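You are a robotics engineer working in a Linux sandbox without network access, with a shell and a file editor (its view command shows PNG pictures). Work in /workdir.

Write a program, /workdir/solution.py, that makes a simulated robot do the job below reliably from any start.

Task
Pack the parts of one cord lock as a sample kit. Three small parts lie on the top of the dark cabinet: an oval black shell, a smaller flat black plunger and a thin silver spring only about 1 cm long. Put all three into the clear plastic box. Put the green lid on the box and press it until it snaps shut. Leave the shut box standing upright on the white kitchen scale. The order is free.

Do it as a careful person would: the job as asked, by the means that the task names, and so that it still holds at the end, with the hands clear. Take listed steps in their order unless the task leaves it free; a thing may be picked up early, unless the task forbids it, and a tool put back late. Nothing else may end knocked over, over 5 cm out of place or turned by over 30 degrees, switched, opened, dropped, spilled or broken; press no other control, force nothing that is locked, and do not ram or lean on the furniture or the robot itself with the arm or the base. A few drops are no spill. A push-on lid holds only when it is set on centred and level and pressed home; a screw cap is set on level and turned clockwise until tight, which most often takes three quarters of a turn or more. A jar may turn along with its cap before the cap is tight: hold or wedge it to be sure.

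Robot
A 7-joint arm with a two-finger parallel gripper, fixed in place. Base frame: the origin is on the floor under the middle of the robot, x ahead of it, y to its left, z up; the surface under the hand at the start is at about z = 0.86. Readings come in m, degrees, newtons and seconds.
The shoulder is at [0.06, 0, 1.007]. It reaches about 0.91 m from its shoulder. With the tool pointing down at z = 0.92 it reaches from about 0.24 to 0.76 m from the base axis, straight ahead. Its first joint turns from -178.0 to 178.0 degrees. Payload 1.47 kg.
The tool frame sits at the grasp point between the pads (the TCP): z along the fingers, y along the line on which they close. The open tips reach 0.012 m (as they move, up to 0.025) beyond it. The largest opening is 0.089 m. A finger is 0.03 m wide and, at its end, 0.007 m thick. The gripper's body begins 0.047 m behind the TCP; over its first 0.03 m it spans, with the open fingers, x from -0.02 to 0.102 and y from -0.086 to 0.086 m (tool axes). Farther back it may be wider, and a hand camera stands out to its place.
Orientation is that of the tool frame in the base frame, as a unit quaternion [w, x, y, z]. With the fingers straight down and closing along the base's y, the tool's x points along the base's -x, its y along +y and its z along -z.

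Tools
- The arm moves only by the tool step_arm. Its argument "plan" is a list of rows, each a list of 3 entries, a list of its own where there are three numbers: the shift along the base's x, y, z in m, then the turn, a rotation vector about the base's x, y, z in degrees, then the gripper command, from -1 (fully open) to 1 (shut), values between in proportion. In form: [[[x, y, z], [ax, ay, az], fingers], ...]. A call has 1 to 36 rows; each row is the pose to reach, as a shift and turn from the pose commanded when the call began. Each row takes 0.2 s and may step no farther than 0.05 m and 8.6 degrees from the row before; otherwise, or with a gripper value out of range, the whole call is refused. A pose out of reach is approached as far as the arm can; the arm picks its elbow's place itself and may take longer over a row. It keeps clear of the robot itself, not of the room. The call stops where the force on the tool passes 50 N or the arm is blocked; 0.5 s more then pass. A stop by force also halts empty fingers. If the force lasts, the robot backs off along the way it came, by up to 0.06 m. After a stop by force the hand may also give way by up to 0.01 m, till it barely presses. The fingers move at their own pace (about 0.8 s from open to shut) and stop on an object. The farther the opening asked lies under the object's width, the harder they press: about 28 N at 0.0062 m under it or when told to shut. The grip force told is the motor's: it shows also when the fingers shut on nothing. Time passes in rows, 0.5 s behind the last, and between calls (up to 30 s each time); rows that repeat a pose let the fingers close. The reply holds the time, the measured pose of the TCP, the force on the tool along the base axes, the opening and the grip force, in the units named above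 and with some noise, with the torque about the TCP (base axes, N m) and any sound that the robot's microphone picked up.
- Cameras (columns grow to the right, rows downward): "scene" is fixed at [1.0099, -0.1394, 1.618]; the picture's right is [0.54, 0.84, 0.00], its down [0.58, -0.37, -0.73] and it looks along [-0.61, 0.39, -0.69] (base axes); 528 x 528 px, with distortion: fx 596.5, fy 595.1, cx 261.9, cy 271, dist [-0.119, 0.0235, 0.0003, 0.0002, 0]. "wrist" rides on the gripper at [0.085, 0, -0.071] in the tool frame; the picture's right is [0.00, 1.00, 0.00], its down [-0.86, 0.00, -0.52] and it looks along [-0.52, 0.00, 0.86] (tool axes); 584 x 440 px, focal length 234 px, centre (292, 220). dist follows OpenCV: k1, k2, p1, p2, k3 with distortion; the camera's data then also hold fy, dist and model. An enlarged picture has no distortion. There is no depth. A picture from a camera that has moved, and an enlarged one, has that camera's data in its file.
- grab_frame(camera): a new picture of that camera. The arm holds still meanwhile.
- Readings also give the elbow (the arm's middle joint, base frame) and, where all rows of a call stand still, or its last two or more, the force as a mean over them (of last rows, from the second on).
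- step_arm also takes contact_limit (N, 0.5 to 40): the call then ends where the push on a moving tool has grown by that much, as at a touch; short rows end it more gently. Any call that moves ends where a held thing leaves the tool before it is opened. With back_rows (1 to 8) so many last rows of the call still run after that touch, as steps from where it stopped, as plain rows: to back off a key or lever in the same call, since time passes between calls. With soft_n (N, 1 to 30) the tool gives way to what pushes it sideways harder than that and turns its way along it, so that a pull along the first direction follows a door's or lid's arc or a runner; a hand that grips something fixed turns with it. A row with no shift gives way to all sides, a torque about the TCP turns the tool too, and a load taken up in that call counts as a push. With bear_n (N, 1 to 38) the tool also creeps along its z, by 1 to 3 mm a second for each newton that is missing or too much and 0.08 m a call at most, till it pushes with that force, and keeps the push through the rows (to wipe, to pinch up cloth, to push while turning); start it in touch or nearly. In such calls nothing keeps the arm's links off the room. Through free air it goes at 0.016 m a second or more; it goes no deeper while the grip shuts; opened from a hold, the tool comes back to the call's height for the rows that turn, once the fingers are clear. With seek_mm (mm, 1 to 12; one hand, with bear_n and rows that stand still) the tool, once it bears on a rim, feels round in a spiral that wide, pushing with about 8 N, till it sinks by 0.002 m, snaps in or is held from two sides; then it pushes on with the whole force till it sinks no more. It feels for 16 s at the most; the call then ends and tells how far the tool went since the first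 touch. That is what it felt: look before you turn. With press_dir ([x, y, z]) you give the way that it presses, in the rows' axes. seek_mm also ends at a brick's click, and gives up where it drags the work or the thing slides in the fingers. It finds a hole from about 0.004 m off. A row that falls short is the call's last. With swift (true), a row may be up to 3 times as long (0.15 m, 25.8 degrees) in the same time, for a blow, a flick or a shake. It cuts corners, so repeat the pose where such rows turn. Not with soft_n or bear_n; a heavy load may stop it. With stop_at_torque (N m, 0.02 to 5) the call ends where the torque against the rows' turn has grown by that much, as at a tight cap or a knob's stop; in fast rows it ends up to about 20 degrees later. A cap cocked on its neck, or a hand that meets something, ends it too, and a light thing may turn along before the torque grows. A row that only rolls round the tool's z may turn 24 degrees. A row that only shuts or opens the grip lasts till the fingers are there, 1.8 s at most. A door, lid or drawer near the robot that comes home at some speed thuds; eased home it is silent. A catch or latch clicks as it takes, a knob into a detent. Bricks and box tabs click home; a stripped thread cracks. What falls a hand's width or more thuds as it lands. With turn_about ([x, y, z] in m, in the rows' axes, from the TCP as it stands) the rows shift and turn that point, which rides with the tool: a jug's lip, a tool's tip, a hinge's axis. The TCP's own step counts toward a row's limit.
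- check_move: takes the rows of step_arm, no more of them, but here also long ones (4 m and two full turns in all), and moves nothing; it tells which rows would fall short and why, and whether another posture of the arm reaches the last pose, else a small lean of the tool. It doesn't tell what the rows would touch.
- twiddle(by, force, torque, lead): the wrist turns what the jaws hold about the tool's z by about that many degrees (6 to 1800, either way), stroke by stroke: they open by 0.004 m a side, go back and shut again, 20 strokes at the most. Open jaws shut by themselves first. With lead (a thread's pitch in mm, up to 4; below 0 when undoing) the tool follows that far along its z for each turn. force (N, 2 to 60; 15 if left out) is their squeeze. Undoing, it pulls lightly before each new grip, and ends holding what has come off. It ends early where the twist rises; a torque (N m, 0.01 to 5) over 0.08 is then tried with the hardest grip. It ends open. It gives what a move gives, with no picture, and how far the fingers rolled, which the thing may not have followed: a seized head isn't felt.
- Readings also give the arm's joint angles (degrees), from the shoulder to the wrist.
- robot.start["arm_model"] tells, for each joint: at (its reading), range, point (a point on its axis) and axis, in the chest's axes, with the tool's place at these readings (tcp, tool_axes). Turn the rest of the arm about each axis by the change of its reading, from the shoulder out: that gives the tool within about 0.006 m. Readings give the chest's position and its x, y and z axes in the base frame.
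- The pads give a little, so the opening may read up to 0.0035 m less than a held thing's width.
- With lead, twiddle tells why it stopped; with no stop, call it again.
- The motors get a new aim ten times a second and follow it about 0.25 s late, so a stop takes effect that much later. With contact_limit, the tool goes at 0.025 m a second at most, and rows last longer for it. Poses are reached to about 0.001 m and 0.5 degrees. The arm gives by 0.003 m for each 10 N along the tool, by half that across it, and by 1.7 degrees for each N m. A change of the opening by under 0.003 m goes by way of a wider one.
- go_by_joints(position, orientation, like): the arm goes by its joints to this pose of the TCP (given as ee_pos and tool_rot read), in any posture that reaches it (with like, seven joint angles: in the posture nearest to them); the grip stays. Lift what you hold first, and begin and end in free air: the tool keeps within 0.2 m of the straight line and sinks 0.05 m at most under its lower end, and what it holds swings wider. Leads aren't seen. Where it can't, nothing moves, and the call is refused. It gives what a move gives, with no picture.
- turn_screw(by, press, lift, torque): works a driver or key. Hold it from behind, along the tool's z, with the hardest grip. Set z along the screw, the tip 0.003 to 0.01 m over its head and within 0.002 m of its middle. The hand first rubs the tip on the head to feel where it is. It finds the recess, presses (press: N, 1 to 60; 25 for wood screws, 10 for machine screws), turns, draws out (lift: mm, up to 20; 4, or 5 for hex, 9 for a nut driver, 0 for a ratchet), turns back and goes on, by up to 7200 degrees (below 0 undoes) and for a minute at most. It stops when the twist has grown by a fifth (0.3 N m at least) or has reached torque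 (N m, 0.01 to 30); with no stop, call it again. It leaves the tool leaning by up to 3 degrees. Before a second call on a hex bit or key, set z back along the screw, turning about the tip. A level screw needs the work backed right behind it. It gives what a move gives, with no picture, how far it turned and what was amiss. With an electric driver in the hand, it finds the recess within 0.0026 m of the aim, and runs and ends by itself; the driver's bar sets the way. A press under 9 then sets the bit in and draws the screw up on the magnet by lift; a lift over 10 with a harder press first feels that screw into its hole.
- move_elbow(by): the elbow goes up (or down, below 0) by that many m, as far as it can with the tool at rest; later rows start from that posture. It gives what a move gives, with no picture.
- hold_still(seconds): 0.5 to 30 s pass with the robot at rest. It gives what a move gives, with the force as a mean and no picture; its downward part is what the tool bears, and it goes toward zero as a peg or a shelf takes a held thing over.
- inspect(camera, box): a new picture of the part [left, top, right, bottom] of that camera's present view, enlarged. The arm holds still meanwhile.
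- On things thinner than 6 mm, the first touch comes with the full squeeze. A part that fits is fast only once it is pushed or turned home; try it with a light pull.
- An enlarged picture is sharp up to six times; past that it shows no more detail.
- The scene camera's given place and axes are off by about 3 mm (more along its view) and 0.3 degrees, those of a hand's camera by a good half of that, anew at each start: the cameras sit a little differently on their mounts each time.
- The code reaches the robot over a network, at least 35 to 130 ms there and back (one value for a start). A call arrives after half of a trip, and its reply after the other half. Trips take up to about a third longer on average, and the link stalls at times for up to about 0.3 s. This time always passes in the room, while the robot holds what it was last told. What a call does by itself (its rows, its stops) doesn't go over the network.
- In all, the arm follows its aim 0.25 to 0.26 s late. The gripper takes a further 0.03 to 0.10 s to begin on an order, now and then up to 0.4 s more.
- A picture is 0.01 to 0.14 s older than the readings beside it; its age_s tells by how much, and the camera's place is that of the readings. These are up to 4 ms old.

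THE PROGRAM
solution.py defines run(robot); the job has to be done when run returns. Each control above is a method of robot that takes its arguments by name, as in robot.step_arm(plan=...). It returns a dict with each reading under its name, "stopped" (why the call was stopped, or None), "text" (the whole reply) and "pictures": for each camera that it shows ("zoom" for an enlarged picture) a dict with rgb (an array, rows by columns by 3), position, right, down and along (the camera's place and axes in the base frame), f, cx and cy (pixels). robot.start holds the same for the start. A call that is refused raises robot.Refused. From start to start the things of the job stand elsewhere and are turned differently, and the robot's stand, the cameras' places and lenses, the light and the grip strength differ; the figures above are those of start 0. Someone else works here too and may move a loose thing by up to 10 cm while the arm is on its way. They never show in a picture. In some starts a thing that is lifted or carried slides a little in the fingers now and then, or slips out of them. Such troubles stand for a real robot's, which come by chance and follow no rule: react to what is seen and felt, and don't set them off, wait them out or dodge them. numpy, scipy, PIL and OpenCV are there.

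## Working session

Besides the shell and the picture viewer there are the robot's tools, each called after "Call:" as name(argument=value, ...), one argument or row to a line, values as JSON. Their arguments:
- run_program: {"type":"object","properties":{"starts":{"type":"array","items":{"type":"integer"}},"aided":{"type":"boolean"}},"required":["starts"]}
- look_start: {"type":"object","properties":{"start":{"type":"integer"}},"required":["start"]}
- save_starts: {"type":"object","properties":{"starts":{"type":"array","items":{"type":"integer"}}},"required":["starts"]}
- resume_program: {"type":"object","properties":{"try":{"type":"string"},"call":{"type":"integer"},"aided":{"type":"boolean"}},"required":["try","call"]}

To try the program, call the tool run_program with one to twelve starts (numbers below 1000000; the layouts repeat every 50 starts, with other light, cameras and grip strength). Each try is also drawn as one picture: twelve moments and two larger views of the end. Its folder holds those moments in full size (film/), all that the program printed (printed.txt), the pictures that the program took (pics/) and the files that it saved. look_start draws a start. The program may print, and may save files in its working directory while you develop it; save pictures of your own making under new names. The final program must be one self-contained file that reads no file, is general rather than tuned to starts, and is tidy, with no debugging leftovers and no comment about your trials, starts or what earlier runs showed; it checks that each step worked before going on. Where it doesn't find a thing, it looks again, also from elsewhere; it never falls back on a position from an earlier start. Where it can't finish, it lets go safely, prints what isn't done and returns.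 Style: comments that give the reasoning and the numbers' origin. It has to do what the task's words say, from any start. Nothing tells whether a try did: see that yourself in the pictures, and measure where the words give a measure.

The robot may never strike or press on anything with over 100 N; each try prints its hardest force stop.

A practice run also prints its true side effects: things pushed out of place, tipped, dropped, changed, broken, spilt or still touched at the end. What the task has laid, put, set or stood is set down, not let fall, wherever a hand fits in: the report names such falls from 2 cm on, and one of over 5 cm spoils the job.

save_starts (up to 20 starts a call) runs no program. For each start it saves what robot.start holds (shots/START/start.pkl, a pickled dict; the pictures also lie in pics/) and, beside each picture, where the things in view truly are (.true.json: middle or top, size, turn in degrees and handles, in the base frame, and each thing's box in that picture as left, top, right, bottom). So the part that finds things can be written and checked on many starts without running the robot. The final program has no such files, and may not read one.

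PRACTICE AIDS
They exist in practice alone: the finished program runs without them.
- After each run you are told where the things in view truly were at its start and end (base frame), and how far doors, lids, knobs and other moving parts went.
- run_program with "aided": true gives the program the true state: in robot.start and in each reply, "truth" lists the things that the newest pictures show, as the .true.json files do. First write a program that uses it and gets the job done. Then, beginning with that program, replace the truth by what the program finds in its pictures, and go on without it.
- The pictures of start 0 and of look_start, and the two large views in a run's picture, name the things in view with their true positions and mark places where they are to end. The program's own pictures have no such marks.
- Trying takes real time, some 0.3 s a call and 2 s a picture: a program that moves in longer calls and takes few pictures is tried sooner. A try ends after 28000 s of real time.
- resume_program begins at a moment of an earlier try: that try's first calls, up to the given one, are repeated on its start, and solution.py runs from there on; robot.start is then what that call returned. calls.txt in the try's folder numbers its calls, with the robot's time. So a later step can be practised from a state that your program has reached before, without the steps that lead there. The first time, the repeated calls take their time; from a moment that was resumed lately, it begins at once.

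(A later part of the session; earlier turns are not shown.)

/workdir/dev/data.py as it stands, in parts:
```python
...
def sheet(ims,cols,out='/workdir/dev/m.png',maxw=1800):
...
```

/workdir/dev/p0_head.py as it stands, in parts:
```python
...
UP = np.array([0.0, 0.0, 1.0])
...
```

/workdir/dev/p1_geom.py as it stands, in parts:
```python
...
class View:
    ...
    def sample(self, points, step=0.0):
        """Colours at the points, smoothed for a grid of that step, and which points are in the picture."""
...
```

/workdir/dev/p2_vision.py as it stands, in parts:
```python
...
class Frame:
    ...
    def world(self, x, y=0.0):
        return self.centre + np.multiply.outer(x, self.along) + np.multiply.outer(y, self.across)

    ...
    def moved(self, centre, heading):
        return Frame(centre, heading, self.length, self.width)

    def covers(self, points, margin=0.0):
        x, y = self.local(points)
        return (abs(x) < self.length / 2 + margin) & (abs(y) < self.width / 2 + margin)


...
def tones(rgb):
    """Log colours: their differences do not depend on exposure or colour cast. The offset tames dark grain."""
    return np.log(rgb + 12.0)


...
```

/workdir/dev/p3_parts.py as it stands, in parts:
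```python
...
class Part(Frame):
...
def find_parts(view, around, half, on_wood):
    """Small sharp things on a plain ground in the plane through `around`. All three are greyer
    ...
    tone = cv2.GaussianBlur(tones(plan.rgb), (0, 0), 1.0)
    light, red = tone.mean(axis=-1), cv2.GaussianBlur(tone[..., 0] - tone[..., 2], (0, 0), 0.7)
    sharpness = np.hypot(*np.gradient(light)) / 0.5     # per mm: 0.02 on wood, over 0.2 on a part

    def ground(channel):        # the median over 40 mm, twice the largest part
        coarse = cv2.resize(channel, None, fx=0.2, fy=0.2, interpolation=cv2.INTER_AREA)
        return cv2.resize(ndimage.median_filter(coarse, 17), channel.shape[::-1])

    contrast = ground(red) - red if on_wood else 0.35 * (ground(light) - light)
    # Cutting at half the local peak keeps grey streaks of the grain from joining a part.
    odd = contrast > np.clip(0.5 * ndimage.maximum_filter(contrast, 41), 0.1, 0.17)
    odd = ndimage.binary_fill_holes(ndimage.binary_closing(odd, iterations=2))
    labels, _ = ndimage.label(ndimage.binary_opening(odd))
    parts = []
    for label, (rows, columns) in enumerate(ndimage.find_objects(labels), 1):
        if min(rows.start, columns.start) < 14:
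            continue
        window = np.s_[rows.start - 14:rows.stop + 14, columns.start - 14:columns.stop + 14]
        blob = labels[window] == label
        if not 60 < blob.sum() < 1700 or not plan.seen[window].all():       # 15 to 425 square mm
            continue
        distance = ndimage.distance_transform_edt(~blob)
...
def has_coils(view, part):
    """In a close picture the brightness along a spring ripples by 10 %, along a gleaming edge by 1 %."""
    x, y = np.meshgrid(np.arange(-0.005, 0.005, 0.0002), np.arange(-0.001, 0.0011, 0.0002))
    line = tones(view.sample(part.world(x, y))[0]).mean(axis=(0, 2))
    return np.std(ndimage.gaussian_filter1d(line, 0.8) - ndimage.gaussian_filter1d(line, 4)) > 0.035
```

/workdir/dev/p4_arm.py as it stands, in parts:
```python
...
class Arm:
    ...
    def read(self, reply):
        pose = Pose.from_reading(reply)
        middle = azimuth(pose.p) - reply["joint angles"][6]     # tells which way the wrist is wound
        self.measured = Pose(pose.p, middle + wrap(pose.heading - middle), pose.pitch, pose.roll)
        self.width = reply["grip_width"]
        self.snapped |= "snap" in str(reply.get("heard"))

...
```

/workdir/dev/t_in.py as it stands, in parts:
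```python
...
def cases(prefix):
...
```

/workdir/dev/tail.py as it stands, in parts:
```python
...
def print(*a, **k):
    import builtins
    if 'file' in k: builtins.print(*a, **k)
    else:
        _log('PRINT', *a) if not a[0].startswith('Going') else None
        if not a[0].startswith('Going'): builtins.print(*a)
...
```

```bash
cd /workdir/dev && cat p6_job.py; cat tail.py build.sh sum.sh data.py t_in.py
```

```text
# ------------------------------------------------------------------ the job
class RimGrip:
    """A pinch from above on a long side of the box or lid. `side` tells on which side of the tool's y
    the thing lies, `offset` how far the hand is from the middle of that side, `depth` how far down the tips go."""

    def __init__(self, side, depth, pitch=0.0, offset=0.0):
        self.side, self.pitch, self.offset = side, pitch, offset
        self.depth = depth + 0.015 * np.tan(np.radians(abs(pitch)))

    def pose(self, thing, flip, roll=0.0):
        heading = facing(thing.heading + flip, thing.centre)
        # Both rims are about 0.042 m from the middle.
        rim = thing.centre + self.offset * unit(heading) + self.side * 0.042 * unit(heading + 90)
        pose = Pose(rim, heading, self.pitch, self.side * roll)
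        return pose.shifted((self.depth - TIP) * pose.R[:, 2])


def corners(thing, height):
    """Points round the top and the foot of a thing."""
    x, y = np.meshgrid(np.linspace(-0.5, 0.5, 5) * thing.length, np.linspace(-0.5, 0.5, 3) * thing.width)
    top = thing.world(x.ravel(), y.ravel())
    return np.vstack([top, top - UP * height])


def strain(pose):
    return abs(pose.heading - azimuth(pose.p))


class Job:
    SAG = 6.0       # degrees by which the box hangs when held by one tapered wall
    SLOTS = {"shell": -0.025, "spring": 0.0, "plunger": 0.025}      # along the box; leaves room for the fingers

    def __init__(self, robot):
        self.arm = Arm(robot)
        self.room = Room(self.arm)
        self.pan = None             # the weighing pan, once it has been measured
        self.way_back = None        # the pose that puts the held thing back on the cabinet
        self.lid_way = None         # how the lid was taken from the cabinet
        self.released = set()       # parts let go of on the box's floor
        self.packed = set()
        self.on_scale = False

    # -------------------------------------------------------------- taking and leaving
    def holds(self, least):
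        if not least < self.arm.width < 0.03:
            raise Mishap("the fingers hold nothing")

    def release(self, opening, rise):
        self.arm.grip(opening)
        self.room.leave()
        self.arm.rise(rise)

    def let_go(self):
        """After a mishap: put back whatever is still held, and lift the hand clear."""
        arm, room = self.arm, self.room
        if room.held is not None:
            with contextlib.suppress(Mishap):
                self.holds(0.001)
                room.travel(self.way_back.shifted(UP * 0.02))
            with contextlib.suppress(Mishap):       # down by touch, also if the way back was barred
                self.holds(0.001)
                foot = arm.pose.world(room.load)[:, 2].min()
                arm.feel(arm.pose.shifted(UP * (TABLE_Z - foot)), slow=0.025, beyond=0.012)
        room.leave()
        with contextlib.suppress(Mishap):
            arm.grip(min(arm.width + 0.01, FULL_OPEN))
        with contextlib.suppress(Mishap):
            arm.rise(max(1.0 - arm.pose.p[2], 0.01))

    # -------------------------------------------------------------- the box
    def measure_pan(self):
        """The pan lies 0.018 m behind the scale's middle; display and button are on the side away from the wall."""
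        scale, _ = self.room.locate(SCALE, 0.36)
        heading = scale.heading + (180 if scale.along @ self.room.cabinet.across < 0 else 0)
        self.pan = Frame(scale.centre + 0.018 * unit(heading), heading - 90, 0.146, 0.14)

    def stands_on_pan(self, box):
        return self.pan.covers(box.centre, -0.03) and abs(box.centre[2] - SCALE_Z - BOX_RIM) < 0.008

    def box_goal(self):
        """Crosswise on the front half of the pan, where the hand has room from the wall.
        It is shifted and turned towards the robot only if the lid could not be put on otherwise."""
        options = [Frame(self.pan.world(x, y) + UP * BOX_RIM, self.pan.heading + turn, BOX.length, BOX.width)
                   for turn in (0, 12, -12) for x in (0, 0.01, -0.01) for y in (-0.02, -0.028)]
        return next((goal for goal in options if self.lid_grips(goal)), options[0])

    def move_box(self, box):
        arm, room, goal = self.arm, self.room, self.box_goal()
        choices = []
        for side, flip, end, pitch, offset in itertools.product(
                (1, -1), (0, 180), (0, 180), range(-10, 41, 5), (0, 0.02, -0.02, 0.04, -0.04)):
            grip = RimGrip(side, 0.021, pitch, offset)
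            place = grip.pose(goal, end, self.SAG)
            if not room.allows(place.shifted(UP * 0.03)):
                continue
            for roll in np.arange(self.SAG, 37, 5):
                pick = grip.pose(box, flip, roll)
                if room.allows(pick.shifted(UP * 0.015)):
                    cost = abs(pitch) + 2 * roll + 600 * abs(offset) + 0.1 * (strain(pick) + strain(place))
                    choices.append((cost, pick, place, grip.pose(box, flip, self.SAG)))
                    break
        if not choices:
            raise Mishap("the box is out of reach")
        _, pick, place, level = min(choices, key=lambda choice: choice[0])
        arm.opening = 0.035
        room.travel(pick.shifted(-0.055 * pick.R[:, 2]))
        if arm.run(steps(arm.pose, [pick], 0.005), contact_limit=3):
            raise Mishap("the fingers met something above the box")
        arm.grip(0.0)
        self.holds(0.001)
        room.take("box", level, corners(box, BOX_RIM))
        self.way_back = pick
        arm.rise(0.015)
        room.travel(place.shifted(UP * 0.02))
        self.holds(0.001)
        if abs(arm.feel(place, slow=0.015, beyond=0.012, force=2)) > 0.015:
            raise Mishap("the box did not come down on the scale")
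        self.release(0.03, 0.04)

    # -------------------------------------------------------------- the parts
    def contents(self, box):
        floor = box.centre - UP * (BOX_RIM - BOX_FLOOR - 0.003)
        view = self.room.look(floor, 0.22, 0.06)
        parts = find_parts(view, floor, 0.1, on_wood=False)
        return {part.kind for part in parts if box.covers(part.centre, -0.012)}

    def part_grip(self, part):
        """The pose with the fingertips on the cabinet either side of the part, and the opening. The spring
        is taken by its ends: across its 3 mm of round the pads ride over it. A pitched hand stands on one
        corner of each tip, so it grips near that corner."""
        room, choices = self.room, []
        ground = at_height(part.centre, part.centre[2] - 0.003)
        best, skews = (90, (0, 10, -10, 20, -20)) if part.kind == "spring" else (0, (0, 15, -15, 30, -30, 50, -50, 90))
        for flip, skew, spare, slide in itertools.product((0, 180), skews, (0.016, 0.009), (0, 0.008, -0.008)):
            cosine, sine, _ = abs(unit(best + skew))
            opening = part.width * cosine + part.length * sine + spare
            for pitch in (0, 6, 12, 18, 24, 30, 36, -6, -12):
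                pose = Pose(ground, facing(part.heading + flip + best + skew, ground), pitch)
                pose = pose.shifted(-pose.R @ [-np.sign(pitch) * 0.01 if pitch else slide, 0, TIP])
                pose = pose.shifted(UP * (ground[2] - pose.world(hull(opening))[:, 2].min()))
                if room.allows(pose.shifted(UP * 0.012)):
                    blocked = room.headroom(pose.world(hull(opening)), 0.003, [part.kind]) < -0.001
                    cost = (500 * blocked + 40 * np.sin(np.radians(1.6 * abs(skew))) + pitch ** 2 / 20 + abs(pitch)
                            + 0.05 * strain(pose) - 1000 * spare + 500 * abs(slide))
                    choices.append((cost, pose, opening))
                    break
        if not choices:
            raise Mishap(f"the {part.kind} is out of reach")
        return min(choices, key=lambda choice: choice[0])[1:]

    def slot(self, box, kind):
        """The pose that has the held part on the box's floor. Only along the box is there room for the knuckles."""
        floor = box.world(np.sign(box.along @ self.room.cabinet.along) * self.SLOTS[kind]) - UP * (BOX_RIM - BOX_FLOOR)
        heading = azimuth(floor) + wrap(box.heading + 90 - azimuth(floor), 180)
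        for pitch in (8, 12, 16, 20):
            pose = Pose(floor, heading, pitch)
            pose = pose.shifted(-pose.R @ [-0.004, 0, TIP] + UP * 0.011 * np.sin(np.radians(pitch)))
            if self.room.allows(pose.shifted(UP * 0.075)):
                return pose
        raise Mishap("the inside of the box is out of reach")

    def pack(self, part):
        arm, room, kind = self.arm, self.room, part.kind
        slot = self.slot(room.things["box"], kind)
        pick, arm.opening = self.part_grip(part)
        room.travel(pick.shifted(UP * 0.045))
        if abs(arm.feel(pick)) > 0.0025:
            raise Mishap(f"the fingers did not come down beside the {kind}")
        arm.grip(0.0)
        self.holds(0.002)
        room.take(kind, arm.pose, corners(part, 0.003))
        self.way_back = pick
        arm.rise(0.012)
        room.travel(slot.shifted(UP * 0.075))
        self.holds(0.002)
        if not -0.004 < arm.feel(slot, slow=0.012) < 0.012:
            raise Mishap(f"the {kind} did not come down on the box's floor")
        self.release(arm.width + 0.007, 0.075)
        self.released.add(kind)

    # -------------------------------------------------------------- the lid
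    def lid_grips(self, box):
        """The ways in which an upright hand can hold the lid over this box, and push it from the same side."""
        seat = box.moved(box.centre + UP * LID_SEAT, box.heading)
        ways = []
        for grip, end in itertools.product((RimGrip(1, 0.001), RimGrip(-1, 0.001)), (0, 180)):
            pose = grip.pose(seat, end).shifted(UP * 0.026)
            if self.room.allows(pose) and self.room.allows(pose.shifted(-grip.side * 0.023 * pose.R[:, 1])):
                ways.append((grip, end))
        return ways

    def lid_choice(self, lid, box):
        choices = [(20 * roll + strain(grip.pose(lid, flip)) + strain(grip.pose(box, end)), grip, flip, roll, end)
                   for grip, end in self.lid_grips(box) for flip in (0, 180) for roll in range(0, 26, 5)
                   if self.room.allows(grip.pose(lid, flip, roll).shifted(UP * 0.02))]
        if not choices:
            raise Mishap("the lid is out of reach")
        return min(choices, key=lambda choice: choice[0])[1:]

    def take_lid(self, lid, grip, flip, roll, depth=LID_RIM):
        """Pinch the raised rim. It stands only 4 mm over the recess, so the inner finger first touches down in that."""
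        arm, room = self.arm, self.room
        pick = grip.pose(lid, flip, roll)
        arm.opening = 0.03
        room.travel(pick.shifted(UP * 0.04))
        if abs(arm.feel(pick, slow=0.012, beyond=0.012)) > 0.012:
            raise Mishap("the inner finger did not come down on the lid")
        arm.rise(0.0003 + 0.00016 * roll)
        arm.grip(0.0)
        self.holds(0.005)
        room.take("lid", grip.pose(lid, flip), corners(lid, depth))
        return pick

    def fetch_lid(self, box):
        room = self.room
        # Box and lid in hand are measured with the hand turned the same way, so the camera's mounting error cancels.
        grip, _, _, end = self.lid_choice(room.things.get("lid") or room.locate(LID)[0], box)
        box, _ = room.locate(BOX, 0.25, grip.pose(box, end).heading)
        if not self.stands_on_pan(box):
            raise Mishap("the box has been moved")
        lid, _ = room.locate(LID)
        grip, flip, roll, end = self.lid_choice(lid, box)
        self.way_back = self.take_lid(lid, grip, flip, roll)
        self.lid_way = grip, grip.pose(box, end).heading
        self.put_lid(box)

    def retake_lid(self, lid):
        """The lid lies on the box but is not shut: lift it by the same side as before and seat it anew."""
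        grip, heading = self.lid_way
        box = self.room.things["box"]
        if flat_distance(lid.centre, box.centre) < 0.01:        # its skirt has taken the box along
            box = self.room.things["box"] = box.moved(at_height(lid.centre, box.centre[2]), lid.heading)
        self.take_lid(lid, grip, 180 * round((heading - lid.heading) / 180), 0)
        if self.arm.snapped:
            self.release(0.024, 0.02)
        else:
            self.put_lid(box)

    def put_lid(self, box):
        """The skirt clears the box's flange by 0.5 mm a side, less than the arm can aim. So the lid is laid
        on 2 mm towards the hand, where its near side sinks over the flange, and is then pushed home."""
        arm, room = self.arm, self.room
        grip, heading = self.lid_way
        seat = grip.pose(box.moved(box.centre + UP * LID_SEAT, box.heading), 180 * round((heading - box.heading) / 180))
        arm.rise(0.012)
        room.travel(seat.shifted(UP * 0.026))
        self.holds(0.005)
        share, held = LID.refine(arm.picture(), room.carried())
        if share < 0.35:
            raise Mishap("the lid has shifted in the fingers")
        turned = Pose(seat.p, arm.measured.heading + wrap(box.heading - held.heading, 180))
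        seat = turned.at(at_height(box.centre - turned.R @ arm.measured.local(held.centre), seat.p[2]))
        inward = grip.side * unit(box.heading + 180 * round((heading - box.heading) / 180) - 90)
        # A tab that lands on an end of the box stops the lid 18 mm high; the skirt stops it 9 mm high.
        for along in (0.0, 0.0014, -0.0014, 0.0028, -0.0028, 0.0042, -0.0042):
            goal = seat.shifted(along * box.along - 0.002 * inward)
            arm.move([arm.pose.at(at_height(arm.pose.p, seat.p[2] + 0.024)), goal.shifted(UP * 0.024)], 0.003)
            height = arm.feel(goal, slow=0.024)
            self.holds(0.005)
            if height < 0.0135:
                break
        if not -0.004 < height < 0.0135:
            raise Mishap("the lid did not go down over the box")
        self.release(0.022, 0.02 - height)
        if height > 0.004:
            self.push_lid(box, inward)
        room.things["lid"] = held.moved(box.centre + UP * LID_SEAT, box.heading)
        self.press_lid(room.things["lid"])

    def push_lid(self, box, inward):
        """Push the near skirt with the back of the shut fingers (7 mm thick) until the far skirt drops
        off the flange. The last 3 mm, which cover all errors, just slide the box along."""
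        arm = self.arm
        touch = arm.pose.at(box.centre - (LID.width / 2 + 0.007) * inward + UP * (TIP + 0.001))
        start = touch.shifted(-0.009 * inward)
        arm.opening = 0.0
        arm.move([start.at(at_height(start.p, arm.pose.p[2]))], 0.01)
        if arm.run(steps(arm.pose, [start], 0.004), contact_limit=2):
            raise Mishap("the lid does not lie where it was put")
        arm.run(steps(start, [touch.shifted(0.003 * inward)] * 3, 0.001), contact_limit=4)
        arm.move([start, start.shifted(UP * 0.025)], 0.006)

    def press_lid(self, lid):
        """Press the middle with shut fingers, first gently; 30 N is well within what a kitchen scale bears."""
        arm, room = self.arm, self.room
        headings = sorted(azimuth(lid.centre) + np.arange(-100, 101, 20), key=lambda h: abs(h - arm.pose.heading))
        poses = [Pose(lid.centre, heading, pitch) for pitch in (0, 6, 12, 18) for heading in headings]
        poses = [pose.shifted(-pose.R @ [-0.015 * np.sign(pose.pitch), 0, TIP]) for pose in poses]
        pose = next((pose for pose in poses if room.allows(pose.shifted(UP * 0.02), 0.0)), None)
        if pose is None:
            raise Mishap("the lid is out of reach")
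        arm.opening = 0.0
        room.travel(pose.shifted(UP * 0.02))
        for force in (12, 30):
            arm.feel(pose, beyond=0.02, force=force)
            arm.move([pose.shifted(UP * 0.012)], 0.005)
            if arm.snapped:
                return
        raise Mishap("the lid did not snap")

    def move_shut_box(self, lid):
        arm, room, goal = self.arm, self.room, self.box_goal()
        grip, flip, roll, end = self.lid_choice(lid, goal)
        self.way_back = self.take_lid(lid, grip, flip, roll, BOX_RIM + LID_SEAT)
        room.things.pop("box", None)
        place = grip.pose(goal.moved(goal.centre + UP * LID_SEAT, goal.heading), end)
        arm.rise(0.015)
        room.travel(place.shifted(UP * 0.02))
        if abs(arm.feel(place, slow=0.018)) > 0.015:
            raise Mishap("the shut box did not come down on the scale")
        self.release(0.024, 0.02)

    # -------------------------------------------------------------- the order of work
    def step(self):
        """Look at the state of things and do what is next. True once all is done. The box goes on the scale
        first: there it is within easy reach, and the parts show against the white."""
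        room = self.room
        if room.cabinet is None:
            room.survey()
        if self.pan is None:
            self.measure_pan()
        if self.arm.snapped:
            lid, _ = room.locate(LID)
            self.measure_pan()
            self.on_scale = self.stands_on_pan(lid.moved(lid.centre - UP * LID_SEAT, lid.heading))
            if not self.on_scale:
                self.move_shut_box(room.locate(LID)[0])
            return self.on_scale
        if self.lid_way is not None:
            lid, _ = room.locate(LID)
            if lid.centre[2] > TABLE_Z + BOX_RIM:
                self.retake_lid(lid)
                return False
        box, _ = room.locate(BOX, 0.27)
        self.on_scale = self.stands_on_pan(box)
        if not self.on_scale:
            self.move_box(box)
            return False
        self.packed = self.contents(box) | ({"spring"} & self.released)
        for kind in PARTS:
            part = None if kind in self.packed else room.locate_part(kind)
            if part is not None:
                self.pack(part)
                return False
            if kind in self.released:       # it was let go of in the box and lies nowhere else
                self.packed.add(kind)
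        if len(self.packed) < len(PARTS):
            raise Mishap("a part was not found")
        self.fetch_lid(box)
        return False

    def left_to_do(self):
        left = [f"the {kind} is not in the box" for kind in PARTS if kind not in self.packed]
        return left + ["the lid is not shut"] * (not self.arm.snapped) + ["the box is not on the scale"] * (not self.on_scale)


def run(robot):
    job = Job(robot)
    for _ in range(12):     # six steps do the job; the rest are for mishaps
        try:
            if job.step():
                print("Done: the three parts are in the shut box, which stands on the scale.")
                return
        except Mishap as mishap:
            print(f"Going on from a fresh look, since {mishap}.")
            job.let_go()
    print(f"Not done: {'; '.join(job.left_to_do())}.")


# ================= dev logging (not part of the final program)
import functools, traceback, time
_T = {}; _LOG = open('log.txt', 'w'); _N = {'box': 'spare lidded box', 'lid': 'lid', 'scale': 'kitchen scale', 'shell': 'cord lock shell', 'plunger': 'cord lock plunger', 'spring': 'small spring'}
_S = {'t': 0, 'n': 0}
def _log(*a):
    print(f"[{_S['n']:3d} {_S['t']:5.1f}]", *a, file=_LOG, flush=True)
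def _v(p): return '(' + ','.join(f'{x:.4f}' for x in p) + ')'
def _p(p): return f'{_v(p.p)} h{p.heading:.1f} p{p.pitch:.1f} r{p.roll:.1f}'
def _err(name, f):
    t = _T.get(_N[name])
    if f is None or not t or 'centre' not in t: return ''
    d = (f.centre - t['centre']) * 1000
    return f" err along {d @ f.along:.1f} across {d @ f.across:.1f} yaw {wrap(f.heading - t['yaw'], 90):.1f} tilt {t.get('tilt')} z {t['foot_top_z']}"
def _f(f): return 'None' if f is None else f'{_v(f.centre)} h{f.heading:.1f} {f.length*1000:.1f}x{f.width*1000:.1f}'
def _wrap(owner, name, after=None, before=None):
    g = globals() if owner is None else None
    fn = g[name] if g else getattr(owner, name)
    def w(*a, **k):
        if before: before(*a, **k)
        r = fn(*a, **k)
        if after: after(r, *a, **k)
        return r
    if g: g[name] = w
    else: setattr(owner, name, w)
class _Robot:
    def __init__(s, r): s.r = r; s.start = r.start; s.Refused = r.Refused; s.note(r.start, None)
    def __getattr__(s, n):
        def f(**k):
            o = getattr(s.r, n)(**k); _S['n'] += 1; s.note(o, k.get('plan') and k['plan'][-1][2]); return o
        return f
    def note(s, reply, g):
        _S['t'] = reply.get('time', _S['t'])
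        if g is not None: _S['g'] = g
        for t in reply.get('truth') or []:
            o = _T.get(t['name']); _T[t['name']] = t
            if o and 'centre' in t and t['name'] != _N.get(_S.get('held')) and np.linalg.norm(np.array(o['centre']) - t['centre']) > 0.012:
                _log('  TRUTH moved', t['name'], o['centre'], '->', t['centre'], t.get('yaw'), t.get('tilt'))
        x = reply.get('stopped')
        if x and 'as much as was asked' not in x: _log('  STOP', x[:300])
        if reply.get('heard'): _log('  HEARD', reply['heard'])
_wrap(Arm, 'feel', lambda r, a, goal, **k: _log(f'  feel {r*1000:.1f} xy err {flat_distance(goal.p, a.measured.p)*1000:.1f} at', _p(a.measured), 'w', a.width))
_wrap(Arm, 'grip', lambda r, a, o: _log(f'  grip {o:.4f} -> {a.width}'))
_wrap(Room, 'travel', lambda r, a, goal: np.linalg.norm(goal.p - a.arm.measured.p) > 0.003 and _log('  travel off', _p(goal), _p(a.arm.measured)))
_wrap(Outline, 'match', lambda r, o, *a, **k: _log(f'  match {o.name} {r[0]:.2f}', _f(r[1])))
_wrap(Outline, 'refine', lambda r, o, *a: _log(f'  refine {o.name} {r[0]:.2f}', _f(r[1]), _err(o.name, r[1])))
_wrap(None, 'find_cabinet', lambda r, v: _log('cabinet', _f(r)))
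_wrap(Room, 'parts_on_cabinet', lambda r, *a, **k: _log('  parts', *[f'[{p.kind} {_f(p)}{_err(p.kind, p)[:36]}]' for p in r]))
_wrap(Job, 'contents', lambda r, *a: _log('contents', r))
_wrap(Job, 'part_grip', lambda r, j, p: _log('  part_grip', _p(r[0]), f'open {r[1]:.3f} skew {wrap(r[0].heading - p.heading, 180):.0f}'))
for _n in ('move_box', 'pack', 'fetch_lid', 'retake_lid', 'put_lid', 'push_lid', 'press_lid', 'move_shut_box', 'let_go'):
    _wrap(Job, _n, before=lambda *a, _n=_n, **k: _log(_n.upper(), getattr(a[-1], 'kind', '')))
def _rel():
    L, B = _T.get('lid'), _T.get('spare lidded box')
    if L and B and 'centre' in L:
        d = (np.array(L['centre']) - B['centre']) * 1000
        _log(f"  lid-box u {d @ unit(L['yaw']):.1f} v {d @ unit(L['yaw'] + 90):.1f} z {d[2]:.0f} tilt {L['tilt']} yaw {wrap(L['yaw'] - B['yaw'], 180)}")
_wrap(Job, 'push_lid', lambda *a: _rel(), lambda *a: _rel())
_wrap(Mishap, '__init__', before=lambda s, m: _log('MISHAP', m))
_wrap(Room, 'take', lambda r, s, n, *a: _S.update(held=n))
_wrap(Room, 'leave', lambda r, s: _S.update(held=None))
def print(*a, **k):
    import builtins
    if 'file' in k: builtins.print(*a, **k)
    else:
        _log('PRINT', *a) if not a[0].startswith('Going') else None
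        if not a[0].startswith('Going'): builtins.print(*a)
def _clut(r, s):
    x, y = s.cabinet.local(s.clutter); lab = np.round(x / 0.05) * 100 + np.round(y / 0.05)
    _log('clutter', len(x), sorted({(round(a / 0.05) * 5, round(b / 0.05) * 5) for a, b in zip(x, y)}))
_wrap(Room, 'survey', _clut)
_run = run
def run(robot):
    t0 = time.time()
    try: _run(_Robot(robot))
    except Exception:
        _log(traceback.format_exc()); raise
    _log('END real', round(time.time() - t0))
cd /workdir/dev; cat p0_head.py p1_geom.py p2_vision.py p3_parts.py p4_arm.py p5_room.py p6_job.py > ../solution.py
[ "$1" = final ] || cat tail.py $1 >> ../solution.py
python -c "import ast;ast.parse(open('/workdir/solution.py').read())"
# usage: sum.sh RUNPREFIX
for d in /workdir/runs/$1_start*; do echo "== $(basename $d) $(tail -2 $d/log.txt | tr '\n' ' ' | cut -c1-60) $(grep -c . $d/log.txt)"; grep "MISHAP\|TRUTH\|Error" $d/log.txt | sed 's/the arm stopped in//; s/MISHAP//; s/  */ /g' | cut -c1-110 | head -${2:-6}; done
import json,glob,cv2,numpy as np,os
def load(f):
    d=json.load(open(f[:-4]+'.json')); d['rgb']=cv2.imread(f)[...,::-1].copy(); return d
def pics(run,kind): return [load(f) for f in sorted(glob.glob(f'/workdir/runs/{run}/pics/*_{kind}.png'))]
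def src(*names):
    return ''.join(open(f'/workdir/dev/{n}.py').read() for n in names)
def sheet(ims,cols,out='/workdir/dev/m.png',maxw=1800):
    H=max(i.shape[0] for i in ims);W=max(i.shape[1] for i in ims);o=[]
    for i in ims:
        if i.ndim==2: i=np.dstack([i]*3)
        c=np.zeros((H+2,W+2,3),np.uint8); c[:i.shape[0],:i.shape[1]]=np.clip(i,0,255); o.append(c)
    while len(o)%cols: o.append(o[0]*0)
    s=np.vstack([np.hstack(o[r:r+cols]) for r in range(0,len(o),cols)])
    if s.shape[1]>maxw: f=maxw/s.shape[1]; s=cv2.resize(s,None,fx=f,fy=f,interpolation=cv2.INTER_AREA)
    cv2.imwrite(out,s[...,::-1])
def logpics(run):
    """picture files in the order of the calls that took them, with the wrapper's call number"""
    calls=[l.split() for l in open(f'/workdir/runs/{run}/calls.txt')]
    ns=[int(c[0]) for c in calls if c[-1] in('inspect','grab_frame')]
    fs=[f for f in sorted(glob.glob(f'/workdir/runs/{run}/pics/*.png'),key=lambda f:int(os.path.basename(f).split('_')[0])) if not os.path.basename(f).startswith('000')]
    return dict(zip(ns,fs))
import sys,re,glob; sys.path.insert(0,'/workdir/dev')
from data import *
exec(src('p0_head','p1_geom','p2_vision','p3_parts'))
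def cases(prefix):
    for d in sorted(glob.glob(f'/workdir/runs/{prefix}_start*')):
        run=os.path.basename(d); L=logpics(run); box=None; packs=[]; last=None
        for l in open(d+'/log.txt'):
            m=re.search(r'refine box ([\d.]+) \(([-\d.]+),([-\d.]+),([\d.]+)\) h([-\d.]+)',l)
            if m and float(m.group(1))>0.8: box=Frame([float(m.group(2)),float(m.group(3)),0.938],float(m.group(5)),0.162,0.09)
            if 'PACK' in l: packs.append(l.split()[-1])
            if 'MISHAP' in l and packs and last=='P': packs.pop()
            if 'PACK' in l: last='P'
            if 'contents' in l:
                last=None
                yield run,int(l[1:4]),View(load(L[int(l[1:4])])),box,set(packs),l.split('contents')[1].strip()
if __name__=='__main__':
    ims=[];seen=set()
    for run,n,v,box,packs,got in cases('028'):
        k=(run,len(packs))
        if k in seen: continue
        seen.add(k)
        if len(packs) in(0,3) or (len(packs)==1 and run[-1] in '9'): ims.append(v.rgb)
        print(run[4:],n,sorted(packs),got,end=' | ')
    sheet(ims[:16],4)
```

```bash
cd /workdir/dev && cat > t_in2.py <<'EOF'
from t_in import *
ims=[];seen=set()
for run,n,v,box,packs,got in list(cases('028'))+list(cases('027')):
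    k=(run,len(packs))
    if k in seen or len(packs) not in (1,): continue
    seen.add(k)
    floor=box.centre-UP*(0.06-0.005)
    x,y=np.meshgrid(np.arange(-0.07,0.07,0.0003),np.arange(-0.035,0.035,0.0003))
    f=box.moved(floor,box.heading)
    rgb,_=v.sample(f.world(x,y))
    t=cv2.GaussianBlur(tones(rgb),(0,0),1.0)
    red=t[...,0]-t[...,2]; l=t.mean(-1)
    ims+= [rgb, 128+(red-np.median(red))*800, 128+(l-np.median(l))*300]
    print(run,n,packs)
sheet(ims[:24],3)
EOF
python t_in2.py
```

```text
028_start0 40 {'spring'}
028_start1 39 {'spring'}
028_start12 58 {'spring'}
028_start3 39 {'spring'}
028_start5 51 {'spring'}
028_start6 41 {'spring'}
028_start8 41 {'spring'}
028_start9 41 {'spring'}
027_start0 129 {'spring'}
027_start1 107 {'shell'}
027_start2 139 {'shell'}
027_start4 35 {'spring'}
027_start5 159 {'spring'}
027_start7 43 {'spring'}
```

View /workdir/dev/m.png

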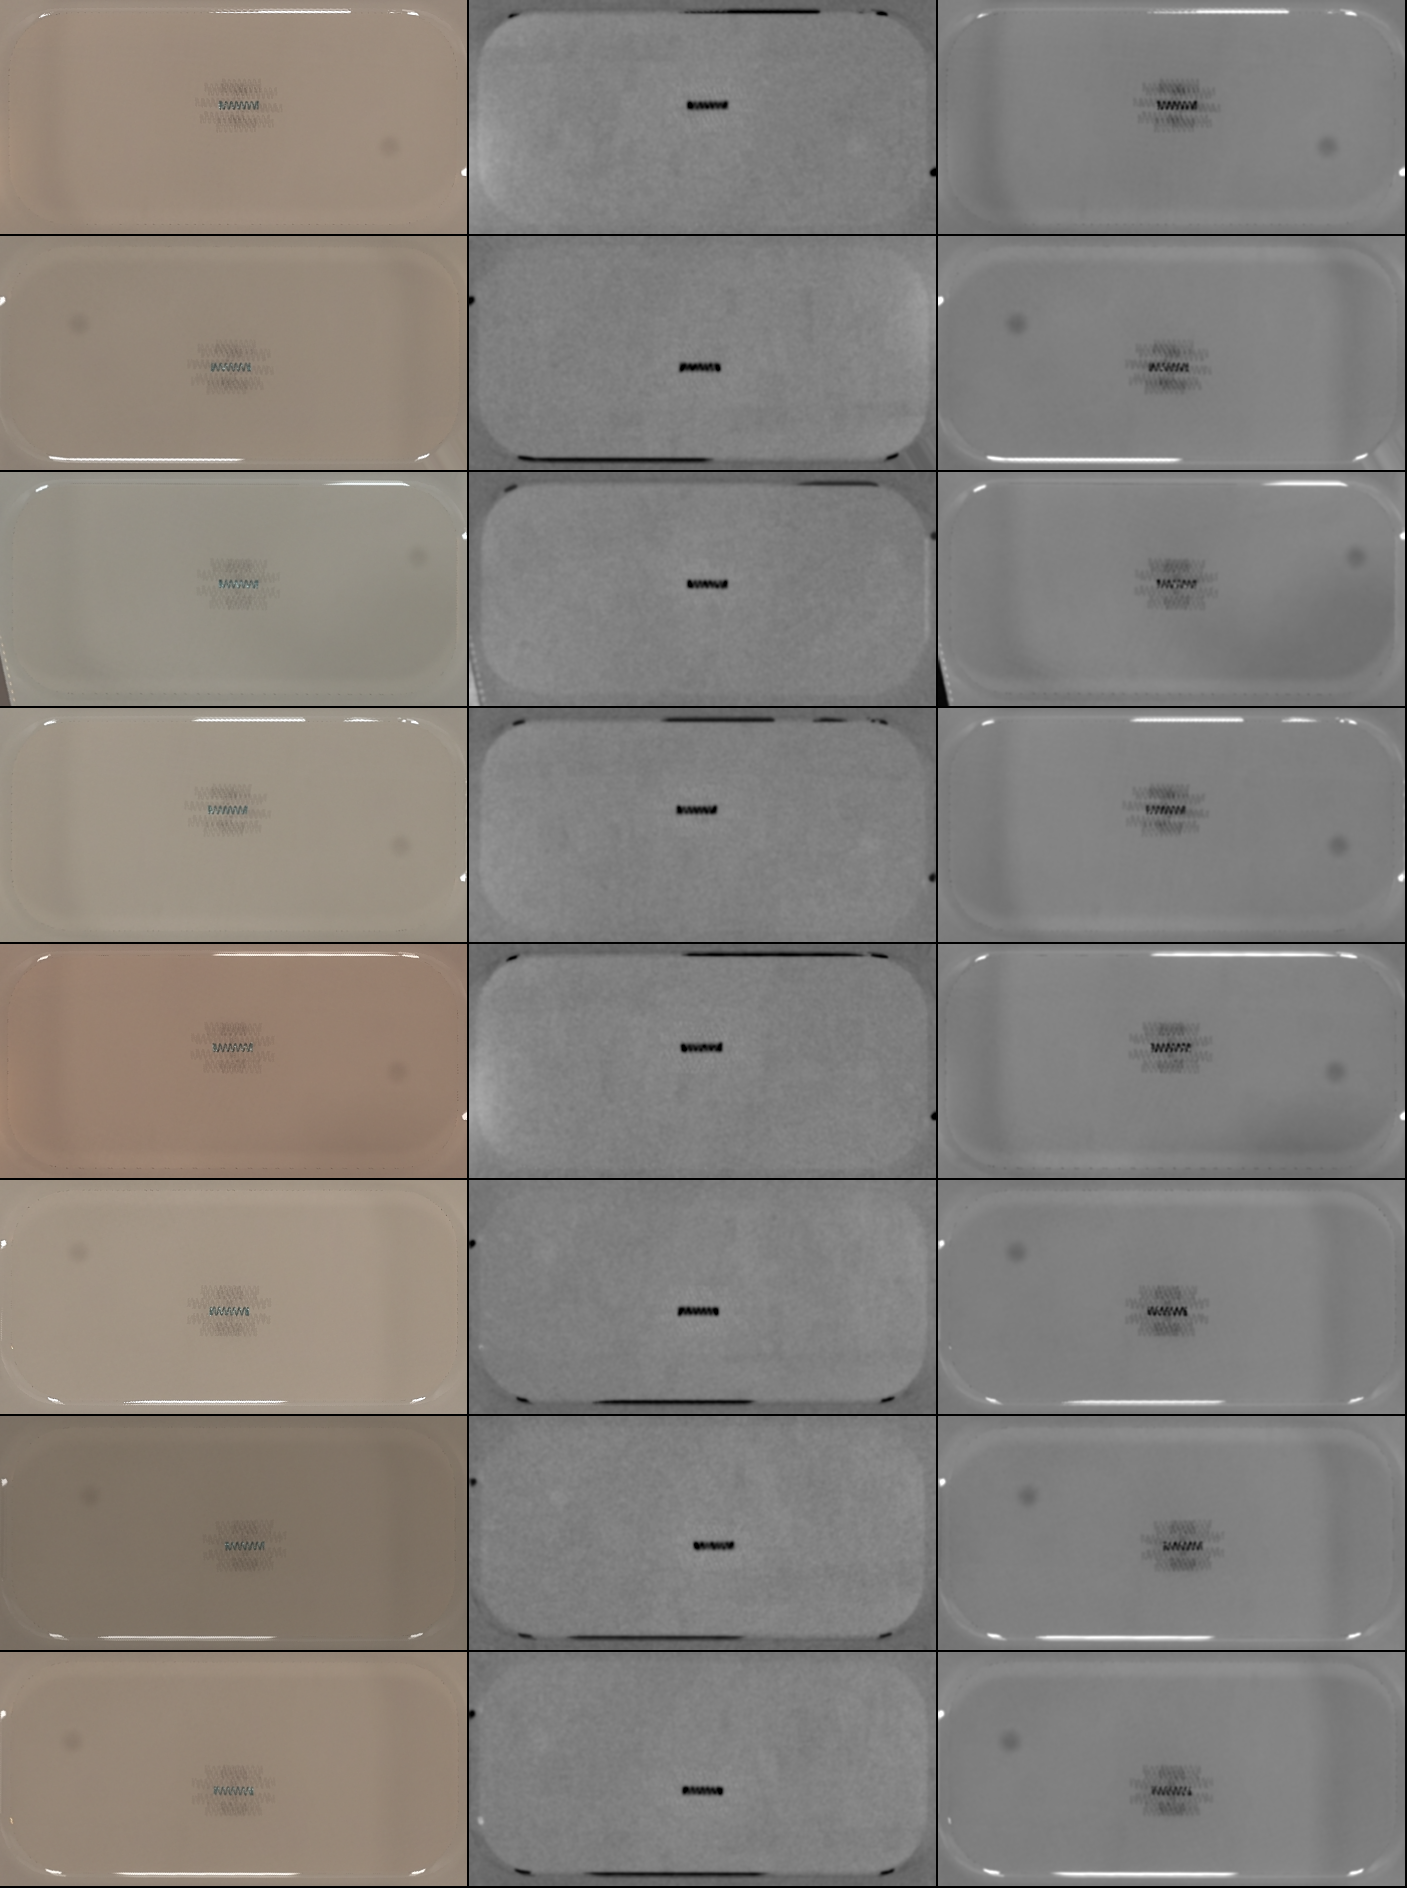

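```bash
cd /workdir/dev && python - <<'EOF'
s=open('p3_parts.py').read()
s=s.replace('''    contrast = ground(red) - red if on_wood else 0.35 * (ground(light) - light)
''','''    contrast = ground(red) - red
    if not on_wood:
        dark = ground(light) - light
        gleam = ndimage.maximum_filter(-dark, 5) > 0.2      # the plastic's highlights are as grey, but light
        contrast = np.maximum(0.35 * dark, 1.5 * contrast * ~gleam)
''')
open('p3_parts.py','w').write(s)
EOF
cat > t_in3.py <<'EOF'
from t_in import *
import sys
bad=[]
for pre in sys.argv[1:]:
  for run,n,v,box,packs,got in cases(pre):
    floor=box.centre-UP*(0.06-0.006)
    parts=[p for p in find_parts(v,floor,0.1,on_wood=False) if box.covers(p.centre,-0.012)]
    kinds={p.kind for p in parts}
    print(run,n,'OK ' if kinds==packs else 'BAD',sorted(packs),[(p.kind,round(p.length*1000,1),round(p.width*1000,1),bool(has_coils(v,p))) for p in parts])
    if kinds!=packs: bad.append(v.rgb)
if bad: sheet(bad[:12],4)
EOF
python t_in3.py 028 027
```

```text
028_start0 24 OK  [] []
028_start0 40 OK  ['spring'] [('spring', np.float64(12.2), np.float64(2.5), True)]
028_start0 54 OK  ['shell', 'spring'] [('spring', np.float64(11.5), np.float64(2.5), True), ('shell', np.float64(22.8), np.float64(16.2), True)]
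028_start0 78 OK  ['plunger', 'shell', 'spring'] [('plunger', np.float64(16.8), np.float64(12.6), False), ('spring', np.float64(11.5), np.float64(2.6), True), ('shell', np.float64(22.5), np.float64(16.2), True)]
028_start1 23 OK  [] []
028_start1 39 OK  ['spring'] [('spring', np.float64(12.5), np.float64(2.8), True)]
028_start1 59 BAD ['shell', 'spring'] [('shell', np.float64(22.3), np.float64(16.2), True)]
028_start1 73 BAD ['plunger', 'shell', 'spring'] [('shell', np.float64(22.7), np.float64(15.9), True), ('plunger', np.float64(16.6), np.float64(12.6), False)]
028_start12 31 OK  [] []
028_start12 58 BAD ['spring'] []
028_start12 72 BAD ['shell', 'spring'] [('shell', np.float64(22.6), np.float64(16.2), True)]
028_start12 86 BAD ['plunger', 'shell', 'spring'] [('plunger', np.float64(17.0), np.float64(12.6), False), ('shell', np.float64(22.6), np.float64(16.2), True)]
028_start3 23 OK  [] []
028_start3 39 OK  ['spring'] [('spring', np.float64(12.2), np.float64(2.3), True)]
028_start3 61 OK  ['shell', 'spring'] [('spring', np.float64(11.5), np.float64(2.3), False), ('shell', np.float64(22.4), np.float64(15.7), True)]
028_start3 75 BAD ['plunger', 'shell', 'spring'] [('plunger', np.float64(16.4), np.float64(12.5), False), ('shell', np.float64(22.5), np.float64(15.8), True)]
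028_start5 23 OK  [] []
028_start5 51 BAD ['spring'] []
028_start5 65 OK  ['shell', 'spring'] [('spring', np.float64(12.2), np.float64(2.6), True), ('shell', np.float64(22.9), np.float64(16.2), True)]
028_start5 91 OK  ['shell', 'spring'] [('spring', np.float64(12.2), np.float64(2.6), True), ('shell', np.float64(22.8), np.float64(16.5), True)]
028_start5 101 OK  ['shell', 'spring'] [('spring', np.float64(12.2), np.float64(2.6), True), ('shell', np.float64(22.9), np.float64(16.5), True)]
028_start5 111 BAD ['shell', 'spring'] [('shell', np.float64(22.8), np.float64(16.2), True)]
028_start5 121 BAD ['shell', 'spring'] [('shell', np.float64(22.5), np.float64(16.2), True)]
028_start5 131 BAD ['shell', 'spring'] [('shell', np.float64(22.8), np.float64(16.2), True)]
028_start5 141 BAD ['shell', 'spring'] [('shell', np.float64(22.8), np.float64(16.5), True)]
028_start5 151 BAD ['shell', 'spring'] [('shell', np.float64(22.8), np.float64(16.2), True)]
028_start5 161 BAD ['shell', 'spring'] [('shell', np.float64(22.8), np.float64(16.2), True)]
028_start6 23 OK  [] []
028_start6 41 OK  ['spring'] [('spring', np.float64(12.5), np.float64(2.5), True)]
028_start6 63 BAD ['shell', 'spring'] [('shell', np.float64(22.7), np.float64(16.4), True)]
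028_start6 79 OK  ['plunger', 'shell', 'spring'] [('plunger', np.float64(16.5), np.float64(12.5), False), ('shell', np.float64(22.5), np.float64(16.5), True), ('spring', np.float64(12.5), np.float64(2.7), True)]
028_start8 23 OK  [] []
028_start8 41 BAD ['spring'] []
028_start8 61 BAD ['shell', 'spring'] [('shell', np.float64(22.3), np.float64(16.1), True)]
028_start8 75 BAD ['plunger', 'shell', 'spring'] [('shell', np.float64(22.4), np.float64(16.1), True), ('plunger', np.float64(16.5), np.float64(12.0), False)]
028_start9 23 OK  [] []
028_start9 41 BAD ['spring'] []
028_start9 57 BAD ['spring'] []
028_start9 65 BAD ['spring'] []
028_start9 73 BAD ['spring'] []
028_start9 81 BAD ['spring'] []
028_start9 89 BAD ['spring'] []
028_start9 97 BAD ['spring'] []
028_start9 105 BAD ['spring'] []
028_start9 113 BAD ['spring'] []
028_start9 121 BAD ['spring'] []
027_start0 115 OK  [] []
027_start0 129 OK  ['spring'] [('spring', np.float64(11.9), np.float64(2.9), True)]
027_start0 219 BAD ['spring'] []
027_start0 225 OK  ['spring'] [('spring', np.float64(8.1), np.float64(3.0), True)]
027_start0 231 OK  ['spring'] [('spring', np.float64(10.5), np.float64(2.4), True)]
027_start0 237 BAD ['spring'] []
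027_start0 243 BAD ['spring'] []
027_start0 249 OK  ['spring'] [('spring', np.float64(11.3), np.float64(2.6), True)]
027_start0 255 OK  ['spring'] [('spring', np.float64(10.2), np.float64(2.8), True)]
027_start0 261 OK  ['spring'] [('spring', np.float64(8.4), np.float64(2.7), True)]
027_start0 267 BAD ['spring'] []
027_start0 273 OK  ['spring'] [('spring', np.float64(10.2), np.float64(2.5), True)]
027_start0 279 BAD ['spring'] []
027_start1 17 OK  [] []
027_start1 31 OK  [] []
027_start1 107 OK  ['shell'] [('shell', np.float64(22.2), np.float64(15.8), True)]
027_start1 177 OK  ['plunger', 'shell'] [('shell', np.float64(22.2), np.float64(15.9), True), ('plunger', np.float64(16.1), np.float64(12.5), False)]
027_start1 212 OK  ['plunger', 'shell'] [('shell', np.float64(22.2), np.float64(15.8), True), ('plunger', np.float64(16.7), np.float64(12.5), False)]
027_start1 221 OK  ['plunger', 'shell'] [('shell', np.float64(21.9), np.float64(15.8), True), ('plunger', np.float64(16.2), np.float64(12.5), False)]
027_start1 230 OK  ['plunger', 'shell'] [('shell', np.float64(22.2), np.float64(15.8), True), ('plunger', np.float64(16.2), np.float64(12.5), False)]
027_start1 239 OK  ['plunger', 'shell'] [('shell', np.float64(22.2), np.float64(16.0), True), ('plunger', np.float64(16.3), np.float64(12.1), False)]
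027_start1 248 OK  ['plunger', 'shell'] [('shell', np.float64(22.2), np.float64(16.0), True), ('plunger', np.float64(16.2), np.float64(12.3), False)]
027_start1 257 OK  ['plunger', 'shell'] [('shell', np.float64(22.5), np.float64(16.0), True), ('plunger', np.float64(16.2), np.float64(12.1), False)]
027_start1 266 OK  ['plunger', 'shell'] [('shell', np.float64(22.2), np.float64(15.8), True), ('plunger', np.float64(16.6), np.float64(12.5), False)]
027_start1 275 OK  ['plunger', 'shell'] [('shell', np.float64(22.2), np.float64(15.8), True), ('plunger', np.float64(16.5), np.float64(12.5), False)]
027_start1 284 OK  ['plunger', 'shell'] [('shell', np.float64(22.2), np.float64(15.8), True), ('plunger', np.float64(16.5), np.float64(12.5), False)]
027_start1 342 OK  ['plunger', 'shell'] [('shell', np.float64(22.2), np.float64(15.9), True), ('plunger', np.float64(16.5), np.float64(12.5), False)]
027_start1 353 OK  ['plunger', 'shell'] [('shell', np.float64(22.2), np.float64(16.1), True), ('plunger', np.float64(16.5), np.float64(12.0), False)]
027_start1 362 OK  ['plunger', 'shell'] [('shell', np.float64(22.3), np.float64(16.1), True), ('plunger', np.float64(16.3), np.float64(12.1), False)]
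027_start1 371 OK  ['plunger', 'shell'] [('shell', np.float64(22.2), np.float64(15.8), True), ('plunger', np.float64(16.5), np.float64(12.5), False)]
027_start1 380 OK  ['plunger', 'shell'] [('shell', np.float64(22.2), np.float64(16.0), True), ('plunger', np.float64(16.5), np.float64(12.5), False)]
027_start1 389 OK  ['plunger', 'shell'] [('shell', np.float64(22.2), np.float64(15.9), True), ('plunger', np.float64(16.1), np.float64(12.0), False)]
027_start2 17 OK  [] []
027_start2 46 OK  [] []
027_start2 139 OK  ['shell'] [('shell', np.float64(22.7), np.float64(16.2), True)]
027_start2 160 OK  ['shell'] [('shell', np.float64(22.5), np.float64(16.3), True)]
027_start2 169 OK  ['shell'] [('shell', np.float64(22.5), np.float64(16.2), True)]
027_start2 178 OK  ['shell'] [('shell', np.float64(22.5), np.float64(16.3), True)]
027_start2 187 OK  ['shell'] [('shell', np.float64(22.6), np.float64(16.2), True)]
027_start2 196 OK  ['shell'] [('shell', np.float64(22.7), np.float64(16.3), True)]
027_start2 205 BAD ['shell'] [('spring', np.float64(11.5), np.float64(3.0), True), ('shell', np.float64(22.6), np.float64(16.3), True)]
027_start2 214 BAD ['shell'] [('spring', np.float64(11.5), np.float64(2.5), True), ('shell', np.float64(22.6), np.float64(16.3), True)]
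027_start2 286 OK  ['plunger', 'shell'] [('plunger', np.float64(16.5), np.float64(12.5), False), ('shell', np.float64(22.5), np.float64(16.3), True)]
027_start2 366 OK  ['plunger', 'shell'] [('plunger', np.float64(16.5), np.float64(12.1), False), ('shell', np.float64(22.5), np.float64(16.4), True)]
027_start3 17 OK  [] []
027_start3 44 OK  [] []
027_start3 130 OK  [] []
027_start3 140 OK  [] []
027_start3 161 BAD [] [('spring', np.float64(10.8), np.float64(2.4), True)]
027_start3 183 OK  [] []
027_start3 204 OK  [] []
027_start3 225 OK  [] []
027_start3 231 OK  [] []
027_start4 21 OK  [] []
027_start4 35 OK  ['spring'] [('spring', np.float64(9.0), np.float64(3.1), True)]
027_start4 60 BAD ['spring'] []
027_start4 69 BAD ['spring'] []
027_start4 78 BAD ['spring'] []
027_start4 87 BAD ['spring'] []
027_start4 96 BAD ['spring'] []
027_start4 105 BAD ['spring'] []
027_start4 114 BAD ['spring'] []
027_start4 123 BAD ['spring'] []
027_start4 132 BAD ['spring'] []
027_start4 141 BAD ['spring'] []
027_start4 150 BAD ['spring'] []
027_start4 159 BAD ['spring'] []
027_start4 168 BAD ['spring'] []
027_start4 177 BAD ['spring'] []
027_start4 186 BAD ['spring'] []
027_start4 195 BAD ['spring'] []
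027_start4 204 BAD ['spring'] []
027_start5 139 OK  [] []
027_start5 159 BAD ['spring'] []
027_start5 207 OK  ['spring'] [('spring', np.float64(11.5), np.float64(2.5), True)]
027_start5 222 BAD ['spring'] []
027_start5 231 OK  ['spring'] [('spring', np.float64(10.8), np.float64(2.6), True)]
027_start5 240 BAD ['spring'] []
027_start5 249 BAD ['spring'] []
027_start5 258 BAD ['spring'] []
027_start5 267 OK  ['spring'] [('spring', np.float64(11.1), np.float64(2.4), False)]
027_start5 276 BAD ['spring'] []
027_start6 17 OK  [] []
027_start6 59 OK  [] []
027_start6 95 OK  [] []
027_start6 104 BAD [] [('spring', np.float64(12.0), np.float64(2.1), False)]
027_start6 139 OK  [] []
027_start6 156 OK  [] []
027_start6 165 OK  [] []
027_start7 17 OK  [] []
027_start7 43 OK  ['spring'] [('spring', np.float64(10.0), np.float64(2.6), True)]
027_start7 145 BAD ['shell', 'spring'] [('shell', np.float64(22.1), np.float64(16.0), True)]
027_start7 172 BAD ['shell', 'spring'] [('shell', np.float64(22.6), np.float64(16.1), True)]
027_start7 262 BAD ['plunger', 'shell', 'spring'] [('plunger', np.float64(16.7), np.float64(12.4), False), ('shell', np.float64(22.1), np.float64(16.0), True)]
027_start7 289 BAD ['plunger', 'shell', 'spring'] [('plunger', np.float64(16.8), np.float64(12.4), False), ('shell', np.float64(22.6), np.float64(16.0), True)]
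027_start7 358 BAD ['plunger', 'shell', 'spring'] [('plunger', np.float64(16.6), np.float64(12.6), False), ('shell', np.float64(22.1), np.float64(16.0), True)]
027_start7 407 OK  ['plunger', 'shell', 'spring'] [('plunger', np.float64(16.8), np.float64(12.2), False), ('spring', np.float64(9.5), np.float64(2.7), True), ('shell', np.float64(22.1), np.float64(16.0), True)]
027_start7 442 BAD ['plunger', 'shell', 'spring'] [('plunger', np.float64(16.6), np.float64(12.5), False), ('shell', np.float64(22.1), np.float64(15.6), True)]
027_start7 471 BAD ['plunger', 'shell', 'spring'] [('plunger', np.float64(16.8), np.float64(12.4), False), ('shell', np.float64(22.1), np.float64(15.6), True)]
027_start7 480 OK  ['plunger', 'shell', 'spring'] [('plunger', np.float64(16.7), np.float64(12.4), False), ('spring', np.float64(9.5), np.float64(3.0), True), ('shell', np.float64(22.1), np.float64(15.6), True)]
027_start7 519 BAD ['plunger', 'shell', 'spring'] [('plunger', np.float64(16.7), np.float64(12.3), False), ('shell', np.float64(22.1), np.float64(16.0), True)]
027_start7 550 BAD ['plunger', 'shell', 'spring'] [('plunger', np.float64(16.8), np.float64(12.3), False), ('shell', np.float64(22.2), np.float64(15.7), True)]
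027_start7 662 BAD ['plunger', 'shell', 'spring'] [('plunger', np.float64(16.6), np.float64(12.5), False), ('shell', np.float64(22.1), np.float64(16.0), True)]
027_start7 682 BAD ['plunger', 'shell', 'spring'] [('plunger', np.float64(16.6), np.float64(12.4), False), ('shell', np.float64(22.2), np.float64(15.7), True)]
027_start7 780 BAD ['plunger', 'shell', 'spring'] [('plunger', np.float64(16.6), np.float64(12.3), False), ('shell', np.float64(22.2), np.float64(15.7), True)]
027_start7 852 BAD ['plunger', 'shell', 'spring'] [('plunger', np.float64(16.6), np.float64(12.4), False), ('shell', np.float64(22.1), np.float64(15.6), True)]
027_start7 865 OK  ['plunger', 'shell', 'spring'] [('plunger', np.float64(16.7), np.float64(12.3), False), ('spring', np.float64(9.5), np.float64(2.8), True), ('shell', np.float64(22.2), np.float64(16.1), True)]
027_start7 898 BAD ['plunger', 'shell', 'spring'] [('plunger', np.float64(16.6), np.float64(12.4), False), ('shell', np.float64(22.2), np.float64(16.0), True)]
```

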